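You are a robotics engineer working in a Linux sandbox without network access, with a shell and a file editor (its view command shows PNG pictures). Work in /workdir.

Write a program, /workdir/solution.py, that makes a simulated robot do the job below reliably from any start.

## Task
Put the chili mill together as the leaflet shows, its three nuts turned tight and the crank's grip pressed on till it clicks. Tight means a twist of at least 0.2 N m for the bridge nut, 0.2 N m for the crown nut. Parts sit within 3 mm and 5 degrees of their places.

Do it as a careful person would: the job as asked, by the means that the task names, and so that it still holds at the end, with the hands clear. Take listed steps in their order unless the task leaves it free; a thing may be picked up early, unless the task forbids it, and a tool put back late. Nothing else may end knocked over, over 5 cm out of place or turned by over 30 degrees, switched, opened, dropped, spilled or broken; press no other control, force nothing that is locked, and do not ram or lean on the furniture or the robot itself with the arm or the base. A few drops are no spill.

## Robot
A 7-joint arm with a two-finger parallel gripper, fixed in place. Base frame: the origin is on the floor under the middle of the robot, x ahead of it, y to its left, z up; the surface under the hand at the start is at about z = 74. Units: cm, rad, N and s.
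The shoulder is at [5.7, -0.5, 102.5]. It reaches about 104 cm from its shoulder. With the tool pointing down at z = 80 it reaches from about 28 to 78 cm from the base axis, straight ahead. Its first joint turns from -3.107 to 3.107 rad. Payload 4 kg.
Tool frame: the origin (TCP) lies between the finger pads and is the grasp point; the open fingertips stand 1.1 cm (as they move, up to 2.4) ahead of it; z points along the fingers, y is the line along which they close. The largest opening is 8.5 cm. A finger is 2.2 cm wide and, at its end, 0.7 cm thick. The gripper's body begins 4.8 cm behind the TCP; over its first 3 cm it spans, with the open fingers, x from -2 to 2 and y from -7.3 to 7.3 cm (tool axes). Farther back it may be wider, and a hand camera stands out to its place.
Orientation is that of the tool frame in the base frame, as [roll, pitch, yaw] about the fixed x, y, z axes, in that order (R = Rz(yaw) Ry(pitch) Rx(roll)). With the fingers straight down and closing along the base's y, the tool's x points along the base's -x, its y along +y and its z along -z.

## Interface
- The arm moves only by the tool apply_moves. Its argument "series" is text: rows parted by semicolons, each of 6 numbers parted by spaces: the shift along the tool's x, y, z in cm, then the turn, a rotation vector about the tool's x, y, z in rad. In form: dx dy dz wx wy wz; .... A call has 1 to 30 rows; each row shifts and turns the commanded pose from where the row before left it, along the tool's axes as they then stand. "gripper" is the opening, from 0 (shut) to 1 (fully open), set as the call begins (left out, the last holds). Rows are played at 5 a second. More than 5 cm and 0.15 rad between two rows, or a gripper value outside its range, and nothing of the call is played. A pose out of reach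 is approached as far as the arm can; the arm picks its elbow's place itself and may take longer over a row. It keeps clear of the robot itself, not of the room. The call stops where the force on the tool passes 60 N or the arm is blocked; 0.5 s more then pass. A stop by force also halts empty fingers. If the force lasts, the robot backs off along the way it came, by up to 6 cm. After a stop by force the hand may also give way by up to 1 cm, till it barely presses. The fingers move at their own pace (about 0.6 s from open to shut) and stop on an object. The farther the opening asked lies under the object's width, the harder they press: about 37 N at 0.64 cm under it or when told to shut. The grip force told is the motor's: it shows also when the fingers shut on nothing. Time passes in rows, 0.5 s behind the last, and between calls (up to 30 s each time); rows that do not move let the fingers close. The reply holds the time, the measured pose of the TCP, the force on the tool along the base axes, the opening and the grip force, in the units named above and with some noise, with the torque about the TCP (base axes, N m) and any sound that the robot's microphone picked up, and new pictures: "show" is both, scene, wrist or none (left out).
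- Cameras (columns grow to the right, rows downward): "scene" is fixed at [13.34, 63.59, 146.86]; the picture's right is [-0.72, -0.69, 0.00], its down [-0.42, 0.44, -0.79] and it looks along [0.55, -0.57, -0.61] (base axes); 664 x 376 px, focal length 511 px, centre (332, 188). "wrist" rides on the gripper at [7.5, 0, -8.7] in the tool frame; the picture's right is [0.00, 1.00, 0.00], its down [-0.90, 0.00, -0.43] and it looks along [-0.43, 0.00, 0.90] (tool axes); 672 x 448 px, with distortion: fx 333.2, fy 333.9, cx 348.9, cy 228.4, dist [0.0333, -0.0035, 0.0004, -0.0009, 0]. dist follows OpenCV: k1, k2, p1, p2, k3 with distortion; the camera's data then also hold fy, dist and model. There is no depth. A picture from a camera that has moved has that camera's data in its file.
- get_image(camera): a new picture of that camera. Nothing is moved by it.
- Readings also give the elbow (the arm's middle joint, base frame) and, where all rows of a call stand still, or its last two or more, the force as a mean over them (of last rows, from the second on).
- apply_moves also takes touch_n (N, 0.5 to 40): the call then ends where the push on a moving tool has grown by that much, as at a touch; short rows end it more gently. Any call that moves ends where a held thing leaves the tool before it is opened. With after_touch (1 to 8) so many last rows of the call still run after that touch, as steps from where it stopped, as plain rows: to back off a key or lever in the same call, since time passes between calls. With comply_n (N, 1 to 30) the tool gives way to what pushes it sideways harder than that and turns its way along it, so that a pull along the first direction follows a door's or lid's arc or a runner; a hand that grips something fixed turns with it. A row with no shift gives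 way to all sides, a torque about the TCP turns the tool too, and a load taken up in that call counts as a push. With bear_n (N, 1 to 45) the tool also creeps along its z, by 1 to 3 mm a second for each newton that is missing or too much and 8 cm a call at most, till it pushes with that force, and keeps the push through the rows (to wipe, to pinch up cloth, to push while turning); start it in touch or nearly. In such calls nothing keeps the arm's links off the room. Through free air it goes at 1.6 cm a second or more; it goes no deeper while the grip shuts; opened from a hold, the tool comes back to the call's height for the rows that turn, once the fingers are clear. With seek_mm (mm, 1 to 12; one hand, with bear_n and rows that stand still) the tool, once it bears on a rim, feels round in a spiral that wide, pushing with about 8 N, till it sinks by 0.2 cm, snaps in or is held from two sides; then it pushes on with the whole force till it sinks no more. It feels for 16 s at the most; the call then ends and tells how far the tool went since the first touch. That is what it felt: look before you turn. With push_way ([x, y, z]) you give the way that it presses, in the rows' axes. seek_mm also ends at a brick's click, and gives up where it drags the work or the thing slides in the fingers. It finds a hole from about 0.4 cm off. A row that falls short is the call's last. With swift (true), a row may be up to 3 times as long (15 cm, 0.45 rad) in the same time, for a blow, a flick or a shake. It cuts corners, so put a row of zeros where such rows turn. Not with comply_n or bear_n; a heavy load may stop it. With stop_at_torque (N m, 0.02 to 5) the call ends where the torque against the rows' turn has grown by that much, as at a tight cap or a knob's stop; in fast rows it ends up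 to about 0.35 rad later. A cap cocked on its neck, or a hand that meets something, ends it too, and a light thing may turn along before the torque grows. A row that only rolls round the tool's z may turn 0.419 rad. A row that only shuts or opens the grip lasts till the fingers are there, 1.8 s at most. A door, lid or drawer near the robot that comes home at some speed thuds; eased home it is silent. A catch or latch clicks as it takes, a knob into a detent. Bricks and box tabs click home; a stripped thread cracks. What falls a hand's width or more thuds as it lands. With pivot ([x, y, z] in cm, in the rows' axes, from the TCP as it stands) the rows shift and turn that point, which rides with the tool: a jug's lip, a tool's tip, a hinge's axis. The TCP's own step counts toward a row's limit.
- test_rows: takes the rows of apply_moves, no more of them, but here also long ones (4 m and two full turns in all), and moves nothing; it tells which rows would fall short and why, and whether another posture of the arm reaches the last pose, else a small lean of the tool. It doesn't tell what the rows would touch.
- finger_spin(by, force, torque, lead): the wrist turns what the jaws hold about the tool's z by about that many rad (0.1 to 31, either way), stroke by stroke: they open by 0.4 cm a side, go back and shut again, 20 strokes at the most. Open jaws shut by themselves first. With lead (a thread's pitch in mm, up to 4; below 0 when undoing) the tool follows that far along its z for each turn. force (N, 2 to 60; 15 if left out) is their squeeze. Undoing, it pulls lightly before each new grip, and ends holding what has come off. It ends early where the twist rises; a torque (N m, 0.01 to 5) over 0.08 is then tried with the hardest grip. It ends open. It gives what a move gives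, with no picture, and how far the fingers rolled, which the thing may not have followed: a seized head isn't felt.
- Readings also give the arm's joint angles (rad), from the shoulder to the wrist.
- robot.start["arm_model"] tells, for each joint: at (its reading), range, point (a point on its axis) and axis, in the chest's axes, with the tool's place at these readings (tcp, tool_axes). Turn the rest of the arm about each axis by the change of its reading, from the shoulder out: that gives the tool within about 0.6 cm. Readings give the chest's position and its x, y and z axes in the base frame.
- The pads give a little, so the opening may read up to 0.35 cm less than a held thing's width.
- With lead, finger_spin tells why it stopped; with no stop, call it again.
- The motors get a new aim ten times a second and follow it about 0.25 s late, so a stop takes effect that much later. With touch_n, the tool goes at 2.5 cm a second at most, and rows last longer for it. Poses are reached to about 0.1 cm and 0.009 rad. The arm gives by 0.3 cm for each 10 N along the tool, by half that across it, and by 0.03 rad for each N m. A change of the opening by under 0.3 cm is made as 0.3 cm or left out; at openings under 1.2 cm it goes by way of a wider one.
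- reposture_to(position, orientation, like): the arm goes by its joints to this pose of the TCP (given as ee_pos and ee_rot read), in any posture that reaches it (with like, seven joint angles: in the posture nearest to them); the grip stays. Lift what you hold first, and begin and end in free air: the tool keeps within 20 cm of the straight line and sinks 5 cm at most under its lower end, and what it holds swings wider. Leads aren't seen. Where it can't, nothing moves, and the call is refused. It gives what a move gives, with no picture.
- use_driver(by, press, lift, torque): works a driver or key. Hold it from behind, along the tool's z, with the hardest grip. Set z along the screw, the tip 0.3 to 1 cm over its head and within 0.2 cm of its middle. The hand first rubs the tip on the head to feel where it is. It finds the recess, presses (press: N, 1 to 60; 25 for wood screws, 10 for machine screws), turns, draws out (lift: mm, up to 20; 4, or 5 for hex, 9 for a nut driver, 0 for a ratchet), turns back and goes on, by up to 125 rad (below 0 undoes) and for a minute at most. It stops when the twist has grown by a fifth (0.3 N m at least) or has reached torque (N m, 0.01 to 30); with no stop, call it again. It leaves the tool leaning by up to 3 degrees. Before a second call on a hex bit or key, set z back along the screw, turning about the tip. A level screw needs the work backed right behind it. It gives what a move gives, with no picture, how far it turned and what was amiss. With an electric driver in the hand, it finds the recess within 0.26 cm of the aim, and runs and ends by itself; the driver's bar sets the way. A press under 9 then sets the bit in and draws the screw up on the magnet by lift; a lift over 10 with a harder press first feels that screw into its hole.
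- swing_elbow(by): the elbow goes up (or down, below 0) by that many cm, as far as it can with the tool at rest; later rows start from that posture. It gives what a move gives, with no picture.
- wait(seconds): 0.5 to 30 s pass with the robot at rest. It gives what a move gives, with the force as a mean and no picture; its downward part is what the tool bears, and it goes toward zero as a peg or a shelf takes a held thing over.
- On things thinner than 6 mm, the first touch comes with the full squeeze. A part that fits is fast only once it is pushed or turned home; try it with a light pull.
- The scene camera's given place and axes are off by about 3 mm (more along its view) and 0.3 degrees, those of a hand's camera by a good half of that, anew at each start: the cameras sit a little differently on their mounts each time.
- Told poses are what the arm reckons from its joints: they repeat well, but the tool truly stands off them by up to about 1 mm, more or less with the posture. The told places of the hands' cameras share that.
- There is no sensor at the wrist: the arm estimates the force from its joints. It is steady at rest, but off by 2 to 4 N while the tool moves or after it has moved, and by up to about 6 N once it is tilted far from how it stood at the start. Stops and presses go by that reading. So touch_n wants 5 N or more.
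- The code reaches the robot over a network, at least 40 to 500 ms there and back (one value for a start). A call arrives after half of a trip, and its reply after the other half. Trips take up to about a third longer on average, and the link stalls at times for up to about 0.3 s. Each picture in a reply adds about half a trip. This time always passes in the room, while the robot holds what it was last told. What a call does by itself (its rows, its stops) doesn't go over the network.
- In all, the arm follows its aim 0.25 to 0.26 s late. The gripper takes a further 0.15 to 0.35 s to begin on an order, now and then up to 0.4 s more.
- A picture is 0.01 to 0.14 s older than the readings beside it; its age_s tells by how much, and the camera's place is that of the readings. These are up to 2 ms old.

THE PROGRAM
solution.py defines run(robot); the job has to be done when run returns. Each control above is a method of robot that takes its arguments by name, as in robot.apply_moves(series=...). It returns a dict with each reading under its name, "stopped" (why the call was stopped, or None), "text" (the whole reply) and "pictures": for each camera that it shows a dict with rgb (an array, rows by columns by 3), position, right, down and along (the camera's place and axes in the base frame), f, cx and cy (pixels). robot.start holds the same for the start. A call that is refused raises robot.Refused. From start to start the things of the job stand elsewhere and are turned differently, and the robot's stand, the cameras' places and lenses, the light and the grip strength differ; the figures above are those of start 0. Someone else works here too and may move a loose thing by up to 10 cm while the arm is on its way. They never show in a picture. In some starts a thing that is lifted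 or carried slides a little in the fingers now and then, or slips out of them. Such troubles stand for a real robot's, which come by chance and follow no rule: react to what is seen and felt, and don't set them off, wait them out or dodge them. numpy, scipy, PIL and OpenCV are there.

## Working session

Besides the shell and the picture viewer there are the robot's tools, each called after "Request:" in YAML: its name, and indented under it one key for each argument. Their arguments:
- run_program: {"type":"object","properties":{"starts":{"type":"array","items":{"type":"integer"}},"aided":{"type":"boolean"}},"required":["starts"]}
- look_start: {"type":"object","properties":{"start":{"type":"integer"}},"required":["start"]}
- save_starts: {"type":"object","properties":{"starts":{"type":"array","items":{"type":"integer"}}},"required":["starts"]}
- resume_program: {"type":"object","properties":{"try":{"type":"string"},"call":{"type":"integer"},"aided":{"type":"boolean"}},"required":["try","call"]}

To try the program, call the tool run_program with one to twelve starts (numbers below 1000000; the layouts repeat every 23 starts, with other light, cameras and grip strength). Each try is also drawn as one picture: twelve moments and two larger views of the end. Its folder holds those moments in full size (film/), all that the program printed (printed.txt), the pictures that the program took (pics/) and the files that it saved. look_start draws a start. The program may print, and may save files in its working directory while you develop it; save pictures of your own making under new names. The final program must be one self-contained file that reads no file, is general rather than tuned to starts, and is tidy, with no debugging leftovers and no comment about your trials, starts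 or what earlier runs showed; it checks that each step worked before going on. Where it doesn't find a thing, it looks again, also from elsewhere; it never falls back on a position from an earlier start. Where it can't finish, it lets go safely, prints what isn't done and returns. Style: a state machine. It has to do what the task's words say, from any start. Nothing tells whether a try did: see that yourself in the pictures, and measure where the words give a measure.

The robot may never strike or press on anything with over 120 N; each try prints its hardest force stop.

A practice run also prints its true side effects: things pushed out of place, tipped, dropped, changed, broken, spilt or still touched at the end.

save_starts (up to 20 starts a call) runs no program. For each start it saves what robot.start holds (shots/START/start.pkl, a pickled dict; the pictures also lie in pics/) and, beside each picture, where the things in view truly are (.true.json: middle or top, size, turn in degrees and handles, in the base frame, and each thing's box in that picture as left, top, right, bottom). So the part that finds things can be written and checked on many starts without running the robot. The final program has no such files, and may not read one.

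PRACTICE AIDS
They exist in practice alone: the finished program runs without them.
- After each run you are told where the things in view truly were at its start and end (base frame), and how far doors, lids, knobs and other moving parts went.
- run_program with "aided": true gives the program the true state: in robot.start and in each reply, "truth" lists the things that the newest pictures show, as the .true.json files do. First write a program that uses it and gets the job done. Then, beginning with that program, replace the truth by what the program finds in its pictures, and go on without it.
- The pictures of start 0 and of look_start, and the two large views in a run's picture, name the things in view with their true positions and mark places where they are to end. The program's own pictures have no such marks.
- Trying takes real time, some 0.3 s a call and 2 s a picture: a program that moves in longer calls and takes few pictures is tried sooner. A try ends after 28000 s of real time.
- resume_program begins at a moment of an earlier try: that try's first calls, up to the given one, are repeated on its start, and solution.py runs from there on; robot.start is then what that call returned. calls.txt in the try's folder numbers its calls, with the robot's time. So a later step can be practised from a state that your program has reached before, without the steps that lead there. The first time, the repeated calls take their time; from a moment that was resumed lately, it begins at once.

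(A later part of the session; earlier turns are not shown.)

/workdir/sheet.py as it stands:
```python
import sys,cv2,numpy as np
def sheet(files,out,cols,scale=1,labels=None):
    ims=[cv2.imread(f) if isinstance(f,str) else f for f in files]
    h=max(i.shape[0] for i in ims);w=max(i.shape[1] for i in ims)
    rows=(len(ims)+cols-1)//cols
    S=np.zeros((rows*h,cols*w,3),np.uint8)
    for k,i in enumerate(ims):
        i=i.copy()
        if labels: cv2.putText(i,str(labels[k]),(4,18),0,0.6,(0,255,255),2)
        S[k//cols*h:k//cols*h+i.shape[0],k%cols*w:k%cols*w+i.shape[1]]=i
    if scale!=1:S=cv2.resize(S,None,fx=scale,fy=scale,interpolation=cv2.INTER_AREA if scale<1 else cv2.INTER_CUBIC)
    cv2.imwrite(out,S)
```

View /workdir/v/a.png

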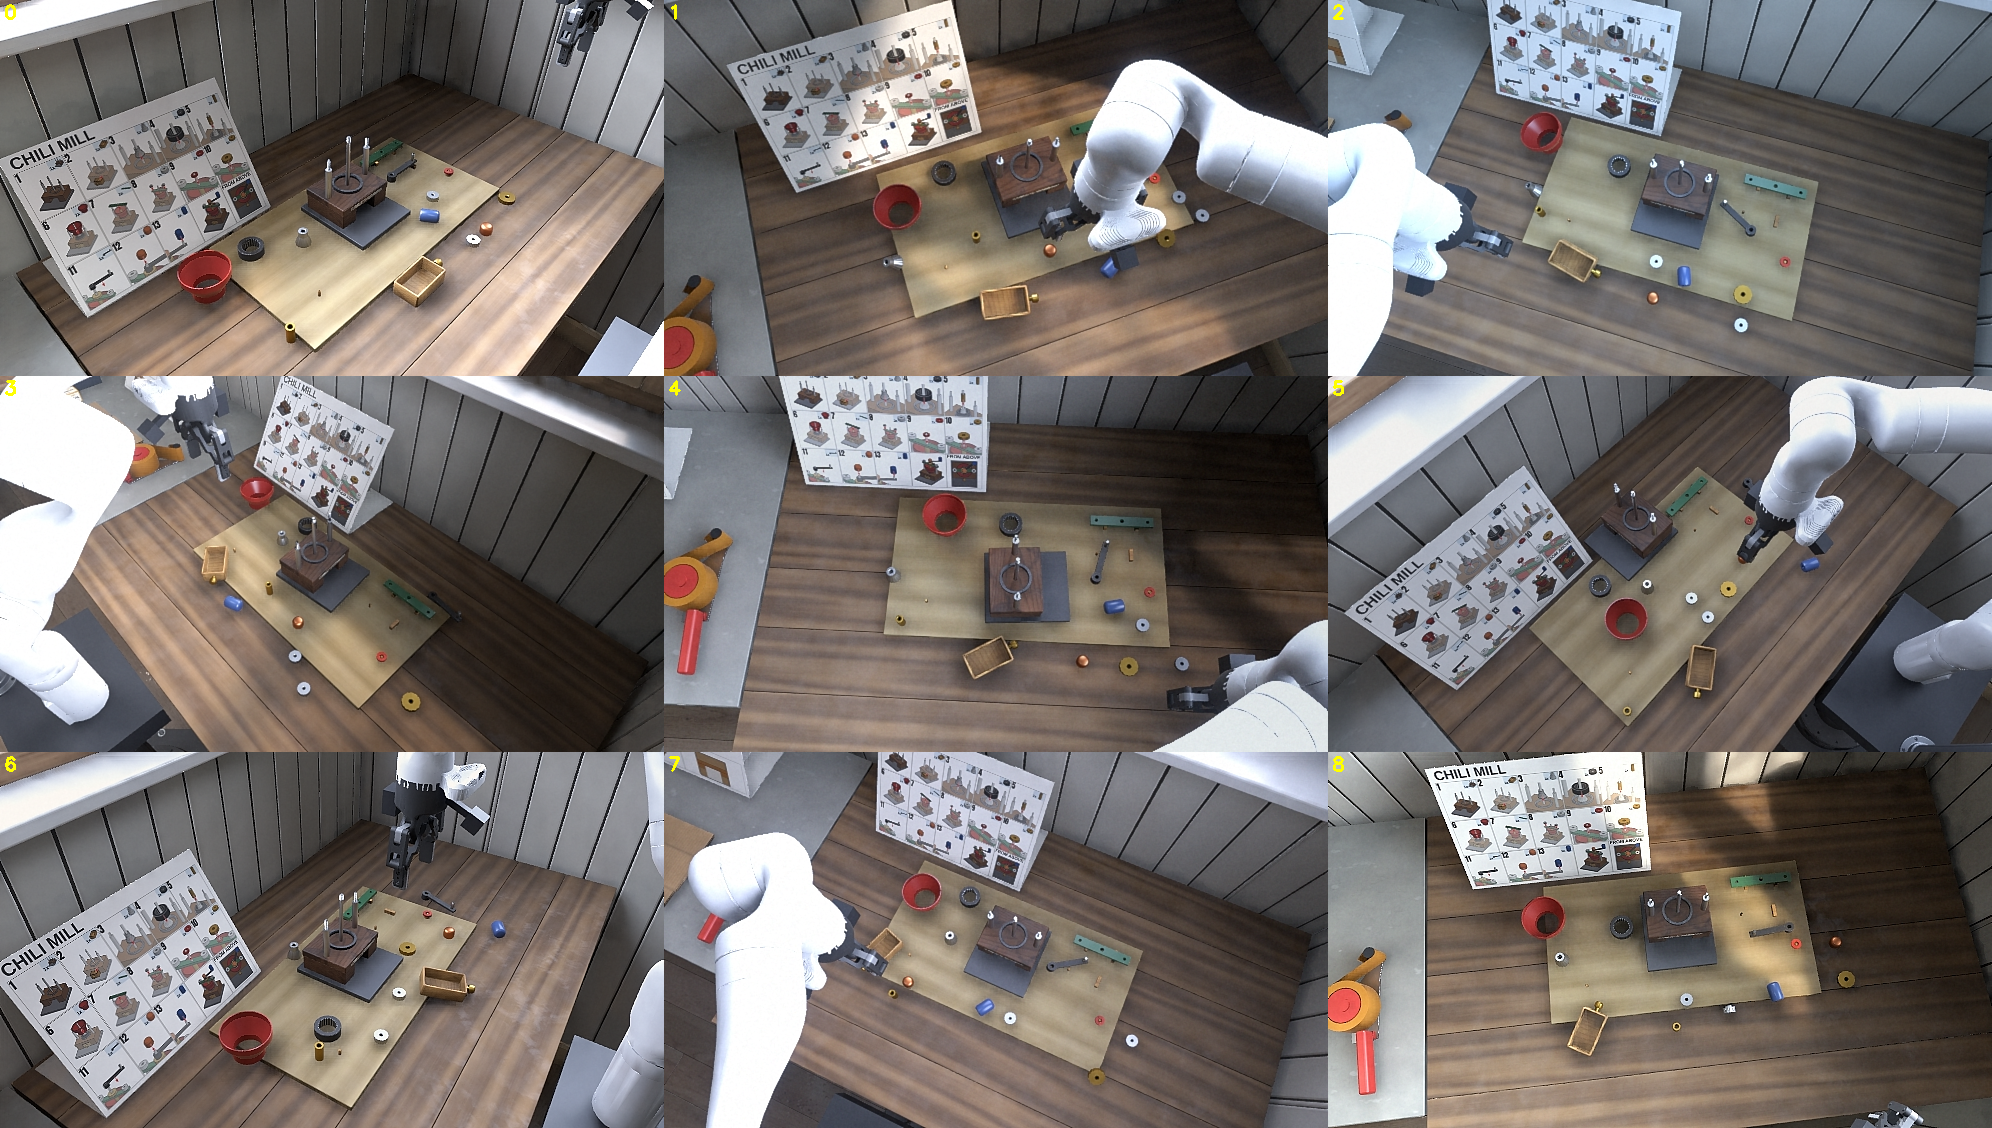

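View /workdir/v/b.png

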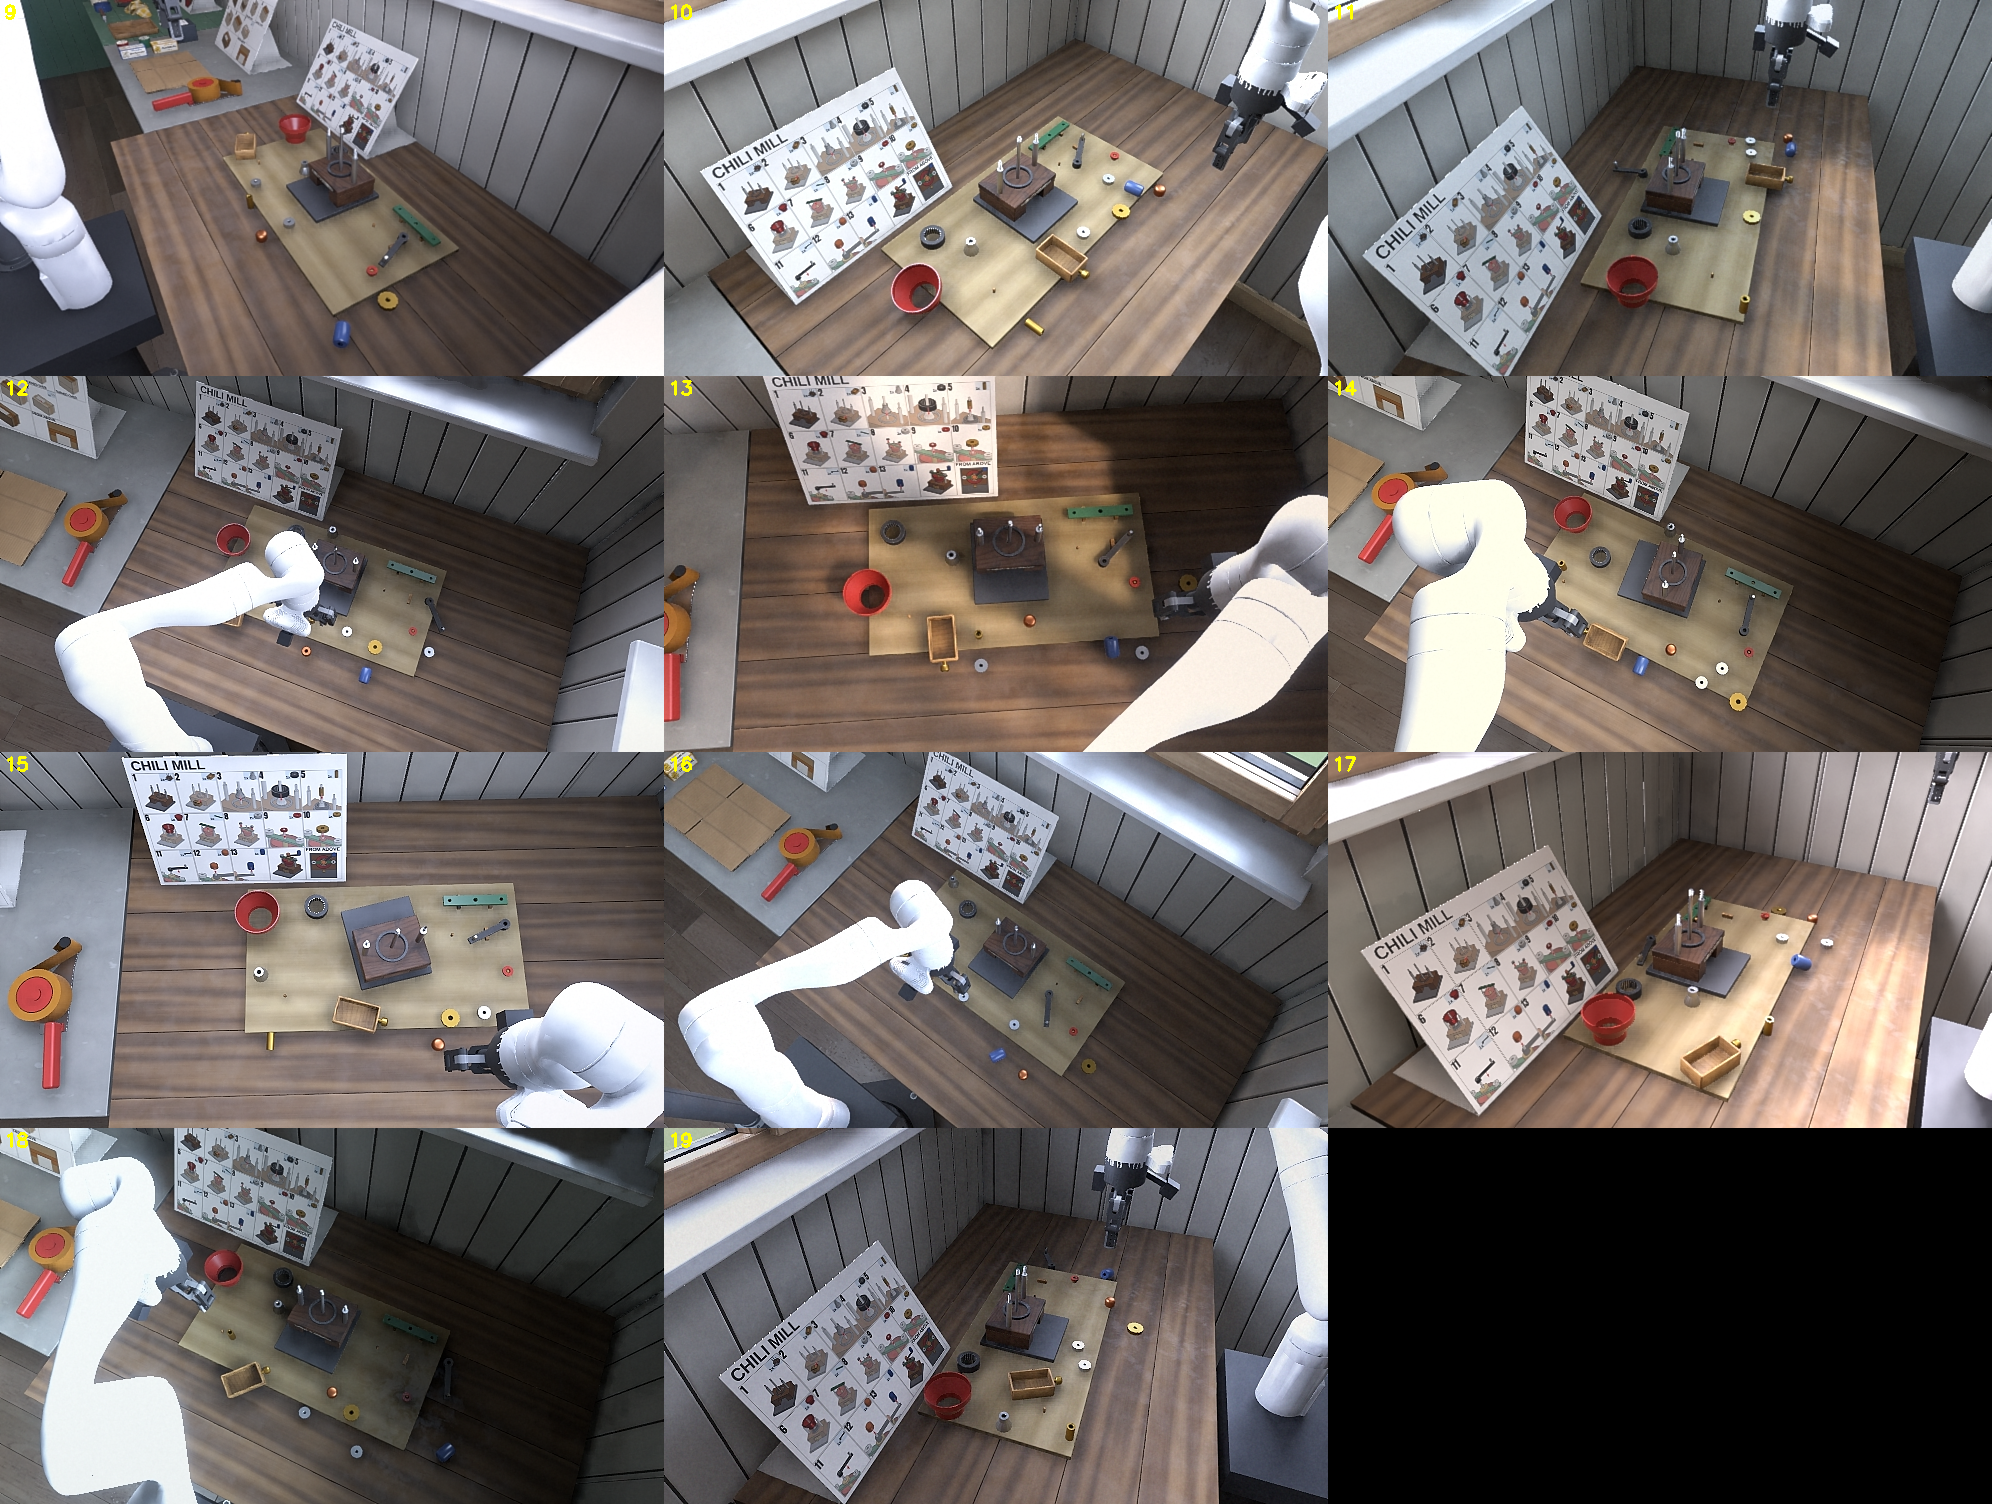

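Request:
save_starts:
  starts: [20,21,22,23,24,25,26,28,46]

```text
shots/20: start.pkl, pics/000_scene.true.json, pics/000_wrist.true.json
shots/21: start.pkl, pics/000_scene.true.json, pics/000_wrist.true.json
shots/22: start.pkl, pics/000_scene.true.json, pics/000_wrist.true.json
shots/23: start.pkl, pics/000_scene.true.json, pics/000_wrist.true.json
shots/24: start.pkl, pics/000_scene.true.json, pics/000_wrist.true.json
shots/25: start.pkl, pics/000_scene.true.json, pics/000_wrist.true.json
shots/26: start.pkl, pics/000_scene.true.json, pics/000_wrist.true.json
shots/28: start.pkl, pics/000_scene.true.json, pics/000_wrist.true.json
shots/46: start.pkl, pics/000_scene.true.json, pics/000_wrist.true.json
```

```bash
cd /workdir; cat > truth.py <<'E'
import json,pickle,numpy as np
def truth(i):
    T={}
    for c in ('scene','wrist'):
        for t in json.load(open(f'/workdir/shots/{i}/pics/000_{c}.true.json'))['things']:
            T[(t['name'],tuple(t['centre']))]=t
    return [T[k] for k in sorted(T)]
E
python3 - <<'E'
from truth import *
names=['mill board','mill case','spice till','cone burr','ring burr','spacer sleeve','mill hopper','mill bridge','bridge nut','thrust washer','setting collar','mill crank','crown nut','crank grip']
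for n in names:
    print(n)
    print('  '+' | '.join(f"{i}:"+'+'.join('%.0f,%.0f,%.1f y%.0f%s'%(*t['centre'],t['yaw'],' T%d'%t['tilt'] if t['tilt'] else '') for t in truth(i) if t['name']==n) for i in list(range(23))+[23,24,28]))
print(set(t['name'] for i in range(23) for t in truth(i)))
print(set((t['name'],tuple(t['size'])) for i in range(23) for t in truth(i)))
E
```

```text
mill board
  0: | 1:60,14,75.2 y-90 | 2: | 3:60,-11,75.2 y-90 | 4: | 5:60,24,75.2 y-90 | 6:60,-6,75.2 y-90 | 7:60,-1,75.2 y-90 | 8: | 9: | 10:60,-26,75.2 y-90 | 11:65,-9,75.2 y-89 | 12:60,-16,75.2 y-90 | 13:60,-6,75.2 y-90 | 14:65,9,75.2 y-90 | 15: | 16:65,-11,75.2 y-90 | 17: | 18:60,4,75.2 y-90 | 19:60,-1,75.2 y-90 | 20:38,-54,75.2 y-135 | 21: | 22: | 23: | 24:60,14,75.2 y-90 | 28:
mill case
  0:67,-1,84.3 y-90 | 1:62,14,84.3 y-90 | 2:67,-11,84.3 y-90 | 3:63,-11,84.3 y6 | 4:61,-10,84.3 y4 | 5:75,22,84.1 y180 T2 | 6:62,-6,84.3 y-90 | 7:62,-1,84.3 y-90 | 8:40,-55,84.3 y-135 | 9:62,-1,84.3 y-90 | 10:62,-26,84.3 y-90 | 11:67,-9,84.3 y-89 | 12:62,-16,84.3 y-90 | 13:62,-6,84.3 y-90 | 14:68,9,84.3 y-173 | 15:68,-11,84.3 y103 | 16:67,-11,84.3 y-90 | 17:62,-6,84.3 y-90 | 18:62,4,84.3 y-90 | 19:62,-1,84.3 y-90 | 20:40,-55,84.3 y-135 | 21:67,-1,84.3 y-90 | 22:62,14,84.3 y-90 | 23:67,-1,84.3 y-90 | 24:62,14,84.3 y-90 | 28:75,22,84.1 y180 T2
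spice till
  0:46,5,75.5 y1 | 1:41,26,76.2 y-11 T11 | 2:48,6,76.5 y-13 T17 | 3:45,9,76.7 y-40 | 4:46,-4,76.3 y29 T8 | 5:40,35,76.2 y-146 T9 | 6:42,-11,76.3 y-64 T10 | 7:49,27,76.7 y-108 | 8:41,-26,76.5 y16 T9 | 9:52,30,76.7 y156 | 10:46,-18,76.7 y-90 | 11:49,-22,76.7 y-89 | 12:42,9,76.3 y-174 T15 | 13:45,9,76.7 y-88 | 14:48,15,76.5 y-179 T21 | 15:52,-5,76.7 y-16 | 16:55,5,76.7 y86 | 17:49,19,76.7 y-25 | 18:44,14,76.7 y47 T11 | 19:55,15,76.7 y-62 | 20:27,-41,76.5 y164 T14 | 21:49,16,76.7 y140 T12 | 22:44,32,76.7 y-27 | 23:46,5,75.5 y1 | 24:41,26,76.2 y-11 T11 | 28:40,35,76.2 y-146 T9
cone burr
  0:69,13,76.8 y-90 | 1:56,46,76.2 y-140 T32 | 2:61,21,76.1 y29 T25 | 3:63,5,76.8 y-108 | 4:62,18,76.8 y-21 | 5:62,28,76.8 y124 | 6:75,-2,76.8 y-114 | 7:60,13,76.8 y140 | 8:56,-34,76.8 y-31 | 9:61,11,76.8 y-126 | 10:62,-8,76.8 y-136 | 11:65,7,76.8 y-177 | 12:75,-11,76.8 y-6 | 13:64,6,76.8 y-115 | 14:81,13,76.8 y-141 | 15:61,16,76.8 y141 | 16:77,17,76.8 y180 | 17:59,5,76.8 y74 | 18:63,16,76.8 y-70 | 19:58,27,76.8 y-177 | 20:47,-46,76.8 y-59 | 21:65,11,76.8 y-34 | 22:57,34,76.8 y-144 | 23:69,13,76.8 y-90 | 24:56,46,76.2 y-140 T32 | 28:62,28,76.8 y124
ring burr
  0:74,22,76.2 y62 | 1:71,30,76.2 y40 | 2:72,4,76.2 y89 | 3:71,4,76.2 y-90 | 4:75,-7,76.2 y92 | 5:71,36,76.2 y98 | 6:56,12,76.2 y122 | 7:71,14,76.2 y-90 | 8:50,-48,76.2 y138 | 9:73,13,76.2 y8 | 10:70,-5,76.2 y174 | 11:74,4,76.2 y53 | 12:71,-1,76.2 y-90 | 13:70,19,76.2 y15 | 14:66,26,76.2 y76 | 15:76,4,76.2 y-90 | 16:72,8,76.2 y52 | 17:71,9,76.2 y-90 | 18:71,19,76.2 y-90 | 19:71,14,76.2 y-90 | 20:56,-50,76.2 y126 | 21:76,14,76.2 y-90 | 22:71,29,76.2 y-90 | 23:74,22,76.2 y62 | 24:71,30,76.2 y40 | 28:71,36,76.2 y98
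spacer sleeve
  0:54,30,75.7 y-58 | 1:55,28,76.9 y36 | 2:56,17,76.9 y-173 | 3:50,-6,76.9 y122 | 4:52,16,76.9 y-95 | 5:46,52,76.9 y5 | 6:54,18,76.9 y-179 | 7:42,20,75.7 y32 | 8:27,-38,75.7 y-40 | 9:43,6,75.7 y119 | 10:41,-4,74.8 y93 T90 | 11:49,18,76.9 y-37 | 12:49,-15,76.9 y117 | 13:47,2,76.9 y-33 | 14:60,33,76.9 y56 | 15:47,14,74.8 y88 T90 | 16:50,12,76.9 y-25 | 17:43,6,75.7 y75 | 18:52,23,76.9 y-22 | 19:46,25,76.9 y44 | 20:37,-37,76.9 y103 | 21:57,30,75.7 y-121 | 22:47,42,76.9 y-120 | 23:54,30,75.7 y-58 | 24:55,28,76.9 y36 | 28:46,52,76.9 y5
mill hopper
  0:73,33,76.9 y-98 | 1:65,41,78.1 y83 | 2:74,22,77.5 y-173 T12 | 3:69,23,76.9 y-150 | 4:75,8,78.1 y-171 | 5:60,38,78.1 y-68 | 6:66,24,78.1 y170 | 7:66,24,78.1 y-90 | 8:64,-38,78.1 y37 | 9:66,27,78.1 y71 | 10:61,6,77.6 y-17 T16 | 11:70,20,78.1 y62 | 12:62,14,78.1 y-159 | 13:56,23,78.1 y176 | 14:72,36,78.1 y99 | 15:74,16,78.1 y-147 | 16:64,21,77.7 y-142 T18 | 17:68,20,78.1 y-36 | 18:66,32,78.1 y39 | 19:70,26,78.1 y178 | 20:54,-37,78.1 y37 | 21:68,29,78.1 y29 | 22:61,44,78.1 y107 | 23:73,33,76.9 y-98 | 24:65,41,78.1 y83 | 28:60,38,78.1 y-68
mill bridge
  0:77,-21,76.6 y-90 | 1:72,-6,76.6 y-90 | 2:77,-31,76.6 y-90 | 3:72,-31,76.6 y-90 | 4:77,-31,76.6 y-90 | 5:72,4,76.6 y-90 | 6:72,-26,76.6 y-90 | 7:72,-21,76.6 y-90 | 8:32,-76,76.6 y-135 | 9:72,-21,76.6 y-90 | 10:72,-46,76.6 y-90 | 11:77,-30,76.6 y-89 | 12:72,-36,76.6 y-90 | 13:72,-26,76.6 y-90 | 14:77,-11,76.6 y-90 | 15:77,-31,76.6 y-90 | 16:77,-31,76.6 y-90 | 17:72,-26,76.6 y-90 | 18:72,-16,76.6 y-90 | 19:72,-21,76.6 y-90 | 20:32,-76,76.6 y-135 | 21:77,-21,76.6 y-90 | 22:72,-6,76.6 y-90 | 23:77,-21,76.6 y-90 | 24:72,-6,76.6 y-90 | 28:72,4,76.6 y-90
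bridge nut
  0:44,-11,74.7 y30+58,-16,75.9 y87 | 1:45,-18,74.7 y1+50,-15,75.9 y-135 | 2:46,-31,74.7 y-145+53,-10,75.9 y118 | 3:39,-30,74.7 y36+43,-23,74.7 y102 | 4:46,-43,74.7 y-94+53,-35,75.9 y-68 | 5:47,24,75.9 y166+53,24,75.9 y18 | 6:47,9,75.9 y177+49,-3,75.9 y-86 | 7:48,-8,75.9 y102+55,-35,74.7 y-54 | 8:20,-48,75.3 y-135 T90+28,-44,75.9 y129 | 9:47,12,75.9 y108+48,-6,75.9 y71 | 10:47,-27,75.9 y36+52,-44,75.9 y121 | 11:55,-31,75.9 y174+56,-37,75.9 y64 | 12:49,-25,75.9 y-122+52,-48,74.7 y-137 | 13:41,1,74.7 y-74+41,-32,74.7 y-128 | 14:50,-10,75.9 y14+54,-13,75.9 y-83 | 15:48,-41,75.0 y72 T28+52,-31,75.9 y-74 | 16:51,-8,75.9 y-111+53,-23,75.9 y49 | 17:40,-28,74.7 y82+49,-24,75.9 y46 | 18:40,-16,74.7 y-124+42,-2,74.7 y127 | 19:46,6,75.9 y76+49,0,75.9 y-14 | 20:4,-65,74.7 y83+17,-58,75.9 y-111 | 21:47,-31,74.7 y-1+55,-32,75.0 y-71 T26 | 22:42,-14,74.7 y128+42,7,74.7 y47 | 23:44,-11,74.7 y30+58,-16,75.9 y87 | 24:45,-18,74.7 y1+50,-15,75.9 y-135 | 28:47,24,75.9 y166+53,24,75.9 y18
thrust washer
  0:61,-27,76.2 y-90 | 1:56,-12,76.2 y-90 | 2:61,-37,76.2 y-90 | 3:56,-37,76.2 y-90 | 4:61,-37,76.2 y-90 | 5:56,-2,76.2 y-90 | 6:56,-32,76.2 y-90 | 7:56,-27,76.2 y-90 | 8:17,-69,76.2 y-135 | 9:56,-27,76.2 y-90 | 10:56,-52,76.2 y-90 | 11:61,-36,76.2 y-89 | 12:56,-42,76.2 y-90 | 13:56,-32,76.2 y-90 | 14:61,-17,76.2 y-90 | 15:61,-37,76.2 y-90 | 16:61,-37,76.2 y-90 | 17:56,-32,76.2 y-90 | 18:56,-22,76.2 y-90 | 19:56,-27,76.2 y-90 | 20:17,-69,76.2 y-135 | 21:61,-27,76.2 y-90 | 22:56,-12,76.2 y-90 | 23:61,-27,76.2 y-90 | 24:56,-12,76.2 y-90 | 28:56,-2,76.2 y-90
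setting collar
  0:47,-29,74.5 y47 | 1:43,-9,75.3 y35 T26 | 2:52,-30,75.7 y140 | 3:53,-47,74.5 y-17 | 4:45,-32,74.5 y-143 | 5:48,16,75.7 y-37 | 6:54,-18,75.7 y38 | 7:44,-31,75.4 y-49 T32 | 8:3,-70,74.5 y-113 | 9:55,-33,74.5 y-104 | 10:45,-38,75.7 y135 | 11:51,-7,75.7 y94 | 12:48,-34,75.7 y-124 | 13:55,-44,74.5 y-107 | 14:50,-19,75.7 y15 | 15:51,-24,75.7 y168 | 16:56,-45,74.5 y-98 | 17:54,-38,74.5 y-102 | 18:47,-12,75.7 y134 | 19:37,-13,74.5 y161 | 20:5,-41,74.5 y54 | 21:55,-24,75.7 y7 | 22:48,-14,75.7 y1 | 23:47,-29,74.5 y47 | 24:43,-9,75.3 y35 T26 | 28:48,16,75.7 y-37
mill crank
  0:69,-20,77.0 y-90 | 1:64,-4,76.6 y-2 T7 | 2:68,-25,76.6 y58 T7 | 3:77,-38,75.9 y-99 T5 | 4:67,-27,76.6 y-16 T7 | 5:59,-10,75.4 y166 T7 | 6:56,-40,75.4 y168 T7 | 7:65,-15,76.6 y-54 T7 | 8:23,-68,76.6 y48 T7 | 9:63,-25,76.8 y-159 T17 | 10:63,-47,77.0 y-62 | 11:83,-15,76.2 y-12 T16 | 12:62,-46,76.2 y-136 T16 | 13:63,-29,77.0 y-47 | 14:69,-13,77.0 y10 | 15:70,-34,77.0 y115 | 16:62,-28,76.6 y-150 T7 | 17:75,-5,76.6 y101 T7 | 18:64,-29,75.4 y-162 T7 | 19:66,-36,75.4 y-64 T7 | 20:20,-76,76.3 y-115 T14 | 21:68,-12,76.6 y-178 T7 | 22:62,-18,75.9 y147 T1 | 23:69,-20,77.0 y-90 | 24:64,-4,76.6 y-2 T7 | 28:59,-10,75.4 y166 T7
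crown nut
  0:44,-16,75.1 y166 | 1:48,15,76.3 y10 | 2:46,-12,75.1 y-65 | 3:49,-18,76.3 y-172 | 4:46,-22,75.1 y24 | 5:50,7,76.3 y25 | 6:48,-28,76.3 y42 | 7:46,18,76.3 y-82 | 8:10,-75,75.1 y-111 | 9:41,-5,75.1 y-121 | 10:42,-50,75.1 y-27 | 11:46,-43,75.1 y110 | 12:40,-17,75.1 y-5 T180 | 13:49,-9,76.3 y-80 | 14:53,-0,76.3 y-136 | 15:46,-21,75.1 y179 | 16:44,-33,75.1 y107 | 17:45,-38,75.1 y136 | 18:49,-6,76.3 y-11 | 19:45,-19,76.3 y-119 | 20:21,-52,76.3 y8 | 21:51,-6,76.3 y68 | 22:50,22,76.3 y-74 | 23:44,-16,75.1 y166 | 24:48,15,76.3 y10 | 28:50,7,76.3 y25
crank grip
  0:54,-10,76.6 y-146 T90 | 1:41,4,75.4 y-151 T90 | 2:52,-17,76.6 y95 T90 | 3:42,-3,75.4 y-70 T90 | 4:57,-29,76.6 y-168 T90 | 5:37,-3,75.4 y-28 T90 | 6:39,-36,75.4 y30 T90 | 7:48,-1,76.6 y-31 T90 | 8:14,-57,76.6 y-39 T90 | 9:43,-35,75.4 y50 T90 | 10:46,-45,76.6 y25 T90 | 11:45,-37,75.4 y87 T90 | 12:40,-34,75.4 y2 T90 | 13:42,-25,75.9 y146 T115 | 14:47,4,75.4 y5 T90 | 15:50,-46,75.4 y-80 T90 | 16:44,-24,75.4 y-26 T90 | 17:43,-17,75.9 y-179 T120 | 18:48,-34,75.4 y62 T90 | 19:48,-33,75.8 y-39 T110 | 20:11,-53,75.4 y137 T90 | 21:46,-17,75.4 y-144 T90 | 22:39,2,75.4 y-166 T90 | 23:54,-10,76.6 y-146 T90 | 24:41,4,75.4 y-151 T90 | 28:37,-3,75.4 y-28 T90
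{'ring burr', 'crank grip', 'mill crank', 'thrust washer', 'mill case', 'setting collar', 'spacer sleeve', 'spice till', 'mill board', 'mill bridge', 'crown nut', 'bridge nut', 'mill hopper', 'cone burr'}
{('bridge nut', (2.7, 2.6, 1.5)), ('mill case', (15.6, 17.9, 18.3)), ('spice till', (5.5, 11.2, 3.1)), ('mill bridge', (14.0, 2.2, 0.8)), ('cone burr', (3.2, 3.1, 3.2)), ('ring burr', (5.2, 5.2, 2.0)), ('mill hopper', (9.4, 9.4, 5.8)), ('mill board', (60.0, 32.0, 2.4)), ('spacer sleeve', (1.6, 1.5, 3.5)), ('thrust washer', (2.2, 2.1, 0.5)), ('crown nut', (2.6, 2.6, 2.2)), ('mill crank', (10.1, 2.1, 3.6)), ('setting collar', (3.8, 3.8, 1.0)), ('crank grip', (2.8, 2.8, 4.0))}
```

```bash
cd /workdir
python3 - <<'E'
import pickle,numpy as np
s=pickle.load(open('shots/0/start.pkl','rb'));c=s['pictures']['scene']
def ray(u,v): return c['along']+c['right']*(u-c['cx'])/c['f']+c['down']*(v-c['cy'])/c['f']
for u,v in [(85,317),(272,207)]:
    r=ray(u,v);print(c['position']+r*(74-c['position'][2])/r[2])
for z in (95,100,105):
  for u,v in [(0,150),(216,78)]:
    r=ray(u,v);print(z,c['position']+r*(z-c['position'][2])/r[2])
E
cat > lib0.py <<'E'
import numpy as np, cv2, pickle
from scipy.spatial.transform import Rotation as Rot
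DOWN=np.diag([-1.,1,-1])
def Rz(a): return Rot.from_rotvec([0,0,a]).as_matrix()
def Ry(a): return Rot.from_rotvec([0,a,0]).as_matrix()
def Rx(a): return Rot.from_rotvec([a,0,0]).as_matrix()
class Arm:
    def __init__(s,robot):
        s.r=robot; s.take(robot.start); s.p=s.pos.copy(); s.R=s.rot.copy(); s.n=0
    def take(s,rep):
        s.rep=rep; s.pos=np.array(rep['ee_pos'],float); s.rot=Rot.from_euler('xyz',rep['ee_rot']).as_matrix(); return rep
    def rows(s,p0,R0,p,R,step=4.5,ang=0.14):
        rv=Rot.from_matrix(R0.T@R).as_rotvec()
        n=int(max(1,np.ceil(np.linalg.norm(p-p0)/step),np.ceil(np.linalg.norm(rv)/ang)))
        out=[];Rc=R0
        for i in range(n):
            out.append(np.r_[Rc.T@(p-p0)/n,rv/n]); Rc=Rc@Rot.from_rotvec(rv/n).as_matrix()
        return out
    def play(s,rows,**k):
        return s.take(s.r.apply_moves(series='; '.join(' '.join('%.5f'%v for v in r) for r in rows),**k))
    def go(s,p,R=None,step=4.5,ang=0.14,still=0,**k):
        p=np.array(p,float); R=s.R if R is None else R
        rows=s.rows(s.p,s.R,p,R,step,ang)+[np.zeros(6)]*still
        while len(rows)>30:
            s.play(rows[:30]); rows=rows[30:]
        rep=s.play(rows,**k); s.p,s.R=p,R
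        if rep['stopped']: print('STOPPED',rep['stopped']); s.p,s.R=s.pos.copy(),s.rot.copy()
        return rep
    def sync(s): s.p,s.R=s.pos.copy(),s.rot.copy()
    def snap(s,name):
        rep=s.r.get_image(camera='wrist'); pic=rep['pictures']['wrist']
        pickle.dump(dict(pic=pic,pos=s.pos,rot=s.rot,truth=rep.get('truth')),open(name+'.pkl','wb'))
        return rep
CAM=np.array([7.5,0,-8.75]); CAMDIR=np.array([-0.431,0,0.902])
def view(target,dist,yaw,elev):
    "camera looks at target from dist, looking towards azimuth yaw, elev rad below the horizontal"
    R=Rz(yaw)@Ry(-(np.radians(64.5)-elev))@DOWN
    return np.array(target)-R@CAMDIR*dist-R@CAM,R
E
cat > e1.py <<'E'
def run(robot):
    a=Arm(robot)
    print(robot.start.keys())
    a.go([50,0,112],DOWN)
    print(a.rep['text'])
    p,R=view([92,27,88],36,0,np.radians(25)); print(p)
    a.go(p,R,still=1); print(a.rep['text']); r=a.snap('l0'); print(r['text'],r.keys())
    k=0
    for z,x in ((96,94),(89,91.5),(82,89)):
        for y in (40,28,16):
            p,R=view([x,y,z+2.0],20,0,np.radians(25))
            a.go(p,R,still=1); print(p,a.pos); k+=1; a.snap('l%d'%k)
E
cat lib0.py e1.py > solution.py
```

```text
[83.98429827 52.38828961 74.        ]
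[83.03075229  9.94209187 74.        ]
95 [111.21604117  49.10482419  95.        ]
95 [107.03170016   3.99836011  95.        ]
100 [101.77947723  50.50138954 100.        ]
100 [ 97.99856285   9.74379396 100.        ]
105 [ 92.3429133   51.89795489 105.        ]
105 [ 88.96542554  15.48922781 105.        ]
```

```bash
cd /workdir; sed -i 's/for y in (40,28,16)/for y in (44,31,19)/; s/view(\[92,27,88\]/view([92,31,90]/; s/((96,94),(89,91.5),(82,89))/((95,93),(88,90),(81,87))/' e1.py; cat lib0.py e1.py > solution.py
```

```text
(no output)
```

Request:
run_program:
  starts: [0]
  aided: true

```text
start 0: the program ran to its end; ended at 24 s after 21 calls; force stops 0; side effects: none; picture: runs/004_start0/film.png
truly, at the start (base frame, cm): mill case middle [67.2, -0.8, 84.3], turned -90.0 degrees; spice till middle [45.6, 4.6, 75.5], turned 1.0 degrees; cone burr middle [68.7, 13.2, 76.8], turned -90.0 degrees; ring burr middle [74.0, 22.3, 76.2], turned 62.0 degrees; spacer sleeve middle [54.1, 30.1, 75.7], turned -58.0 degrees; mill hopper middle [72.9, 33.4, 76.9], turned -98.0 degrees; mill bridge middle [76.7, -21.3, 76.6], turned -90.0 degrees; thrust washer middle [60.7, -26.8, 76.2], turned -90.0 degrees; setting collar middle [46.6, -29.3, 74.5], turned 47.0 degrees; mill crank middle [69.2, -19.7, 77.0], turned -90.0 degrees; bridge nut middle [44.4, -11.3, 74.7], turned 30.0 degrees; bridge nut middle [58.0, -16.3, 75.9], turned 87.0 degrees; crown nut middle [44.3, -16.3, 75.1], turned 166.0 degrees; crank grip middle [54.3, -9.8, 76.6], turned -146.0 degrees
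truly, at the end (base frame, cm): mill case middle [67.2, -0.8, 84.3], turned -90.0 degrees; cone burr middle [68.7, 13.2, 76.8], turned -90.0 degrees; ring burr middle [74.0, 22.3, 76.2], turned 62.0 degrees; spacer sleeve middle [54.1, 30.1, 75.7], turned -58.0 degrees; mill hopper middle [72.9, 33.4, 76.9], turned -98.0 degrees; mill bridge middle [76.7, -21.3, 76.6], turned -90.0 degrees; thrust washer middle [60.7, -26.8, 76.2], turned -90.0 degrees; setting collar middle [46.6, -29.3, 74.5], turned 47.0 degrees; crown nut middle [44.3, -16.3, 75.1], turned 166.0 degrees; mill board middle [65.2, -0.8, 75.2], turned -90.0 degrees; leaflet middle [92.3, 30.9, 87.3], turned -90.0 degrees
dict_keys(['stopped', 'text', 'time_s', 'ee_pos', 'ee_rot', 'ft_force', 'torque', 'width', 'finger_force', 'joint angles', 'elbow', 'chest position', 'chest axes', 'truth', 'pictures', 'arm_model'])
time_s: 2.3
ee_pos: [49.97, 0.07, 112.11]
ee_rot: [-3.136, 0.0, -3.14]
ft_force: [0.3, 0.5, -0.1]
torque: [-0.17, -0.18, 0.04]
width: 8.51
finger_force: 0.1
joint angles: [0.197, 0.302, 0.288, 1.264, -0.08, 1.588, -3.063]
elbow: [18.59, 1.91, 142.6]
joints allow a turn about the tool's z of: [0.0, -6.283]
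chest position: [0.0, -0.01, 102.47]
chest axes: [[1.0, 0.0, 0.0], [0.0, 1.0, 0.0], [0.0, 0.0, 1.0]]
[ 70.7256098   31.         103.20567535]
time_s: 5.8
ee_pos: [70.69, 30.87, 103.2]
ee_rot: [3.141, 0.688, -3.142]
ft_force: [0.6, 0.2, 0.1]
torque: [-0.27, 0.06, 0.06]
width: 8.51
finger_force: 0.0
joint angles: [1.204, 0.979, 1.461, 1.283, -1.026, 0.955, -3.06]
elbow: [19.71, 32.5, 125.4]
joints allow a turn about the tool's z of: [0.0, -6.283]
chest position: [0.0, -0.01, 102.47]
chest axes: [[1.0, 0.0, 0.0], [0.0, 1.0, 0.0], [0.0, 0.0, 1.0]]
taken dict_keys(['stopped', 'text', 'taken', 'truth', 'pictures'])
[ 86.2266138   44.         103.45598477] [ 73.6   33.46 103.24]
[ 86.2266138   31.         103.45598477] [ 73.69  20.45 103.21]
[ 86.2266138   19.         103.45598477] [ 73.68   8.46 103.27]
[83.2266138  44.         96.45598477] [70.6  33.48 96.22]
[83.2266138  31.         96.45598477] [70.66 20.45 96.24]
[83.2266138  19.         96.45598477] [70.7   8.42 96.26]
[80.2266138  44.         89.45598477] [67.59 33.55 89.25]
[80.2266138  31.         89.45598477] [67.68 20.45 89.21]
[80.2266138  19.         89.45598477] [67.65  8.42 89.24]
```

```bash
cd /workdir; ls runs/004_start0 runs/004_start0/pics; cat runs/004_start0/calls.txt | cut -c1-200 | head -12; python3 -c "
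from sheet import *
import glob
f=sorted(glob.glob('runs/004_start0/pics/*wrist.png'));print(f)
sheet(f[-10:-1],'v/a.png',3,1)"
```

```text
runs/004_start0:
calls.txt
film
film.png
l0.pkl
l1.pkl
l2.pkl
l3.pkl
l4.pkl
l5.pkl
l6.pkl
l7.pkl
l8.pkl
l9.pkl
pics
printed.txt
solution.py

runs/004_start0/pics:
000_scene.json
000_scene.png
000_wrist.json
000_wrist.png
004_wrist.json
004_wrist.png
006_wrist.json
006_wrist.png
008_wrist.json
008_wrist.png
011_wrist.json
011_wrist.png
013_wrist.json
013_wrist.png
015_wrist.json
015_wrist.png
018_wrist.json
018_wrist.png
020_wrist.json
020_wrist.png
022_wrist.json
022_wrist.png
025_wrist.json
025_wrist.png
1 2.3 s apply_moves
2 5.8 s apply_moves
3 5.9 s get_image
4 8.5 s apply_moves
5 8.7 s get_image
6 10.4 s apply_moves
7 10.5 s get_image
8 12.2 s apply_moves
9 12.3 s get_image
10 14.5 s apply_moves
11 14.6 s get_image
12 16.3 s apply_moves
['runs/004_start0/pics/000_wrist.png', 'runs/004_start0/pics/004_wrist.png', 'runs/004_start0/pics/006_wrist.png', 'runs/004_start0/pics/008_wrist.png', 'runs/004_start0/pics/011_wrist.png', 'runs/004_start0/pics/013_wrist.png', 'runs/004_start0/pics/015_wrist.png', 'runs/004_start0/pics/018_wrist.png', 'runs/004_start0/pics/020_wrist.png', 'runs/004_start0/pics/022_wrist.png', 'runs/004_start0/pics/025_wrist.png']
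```

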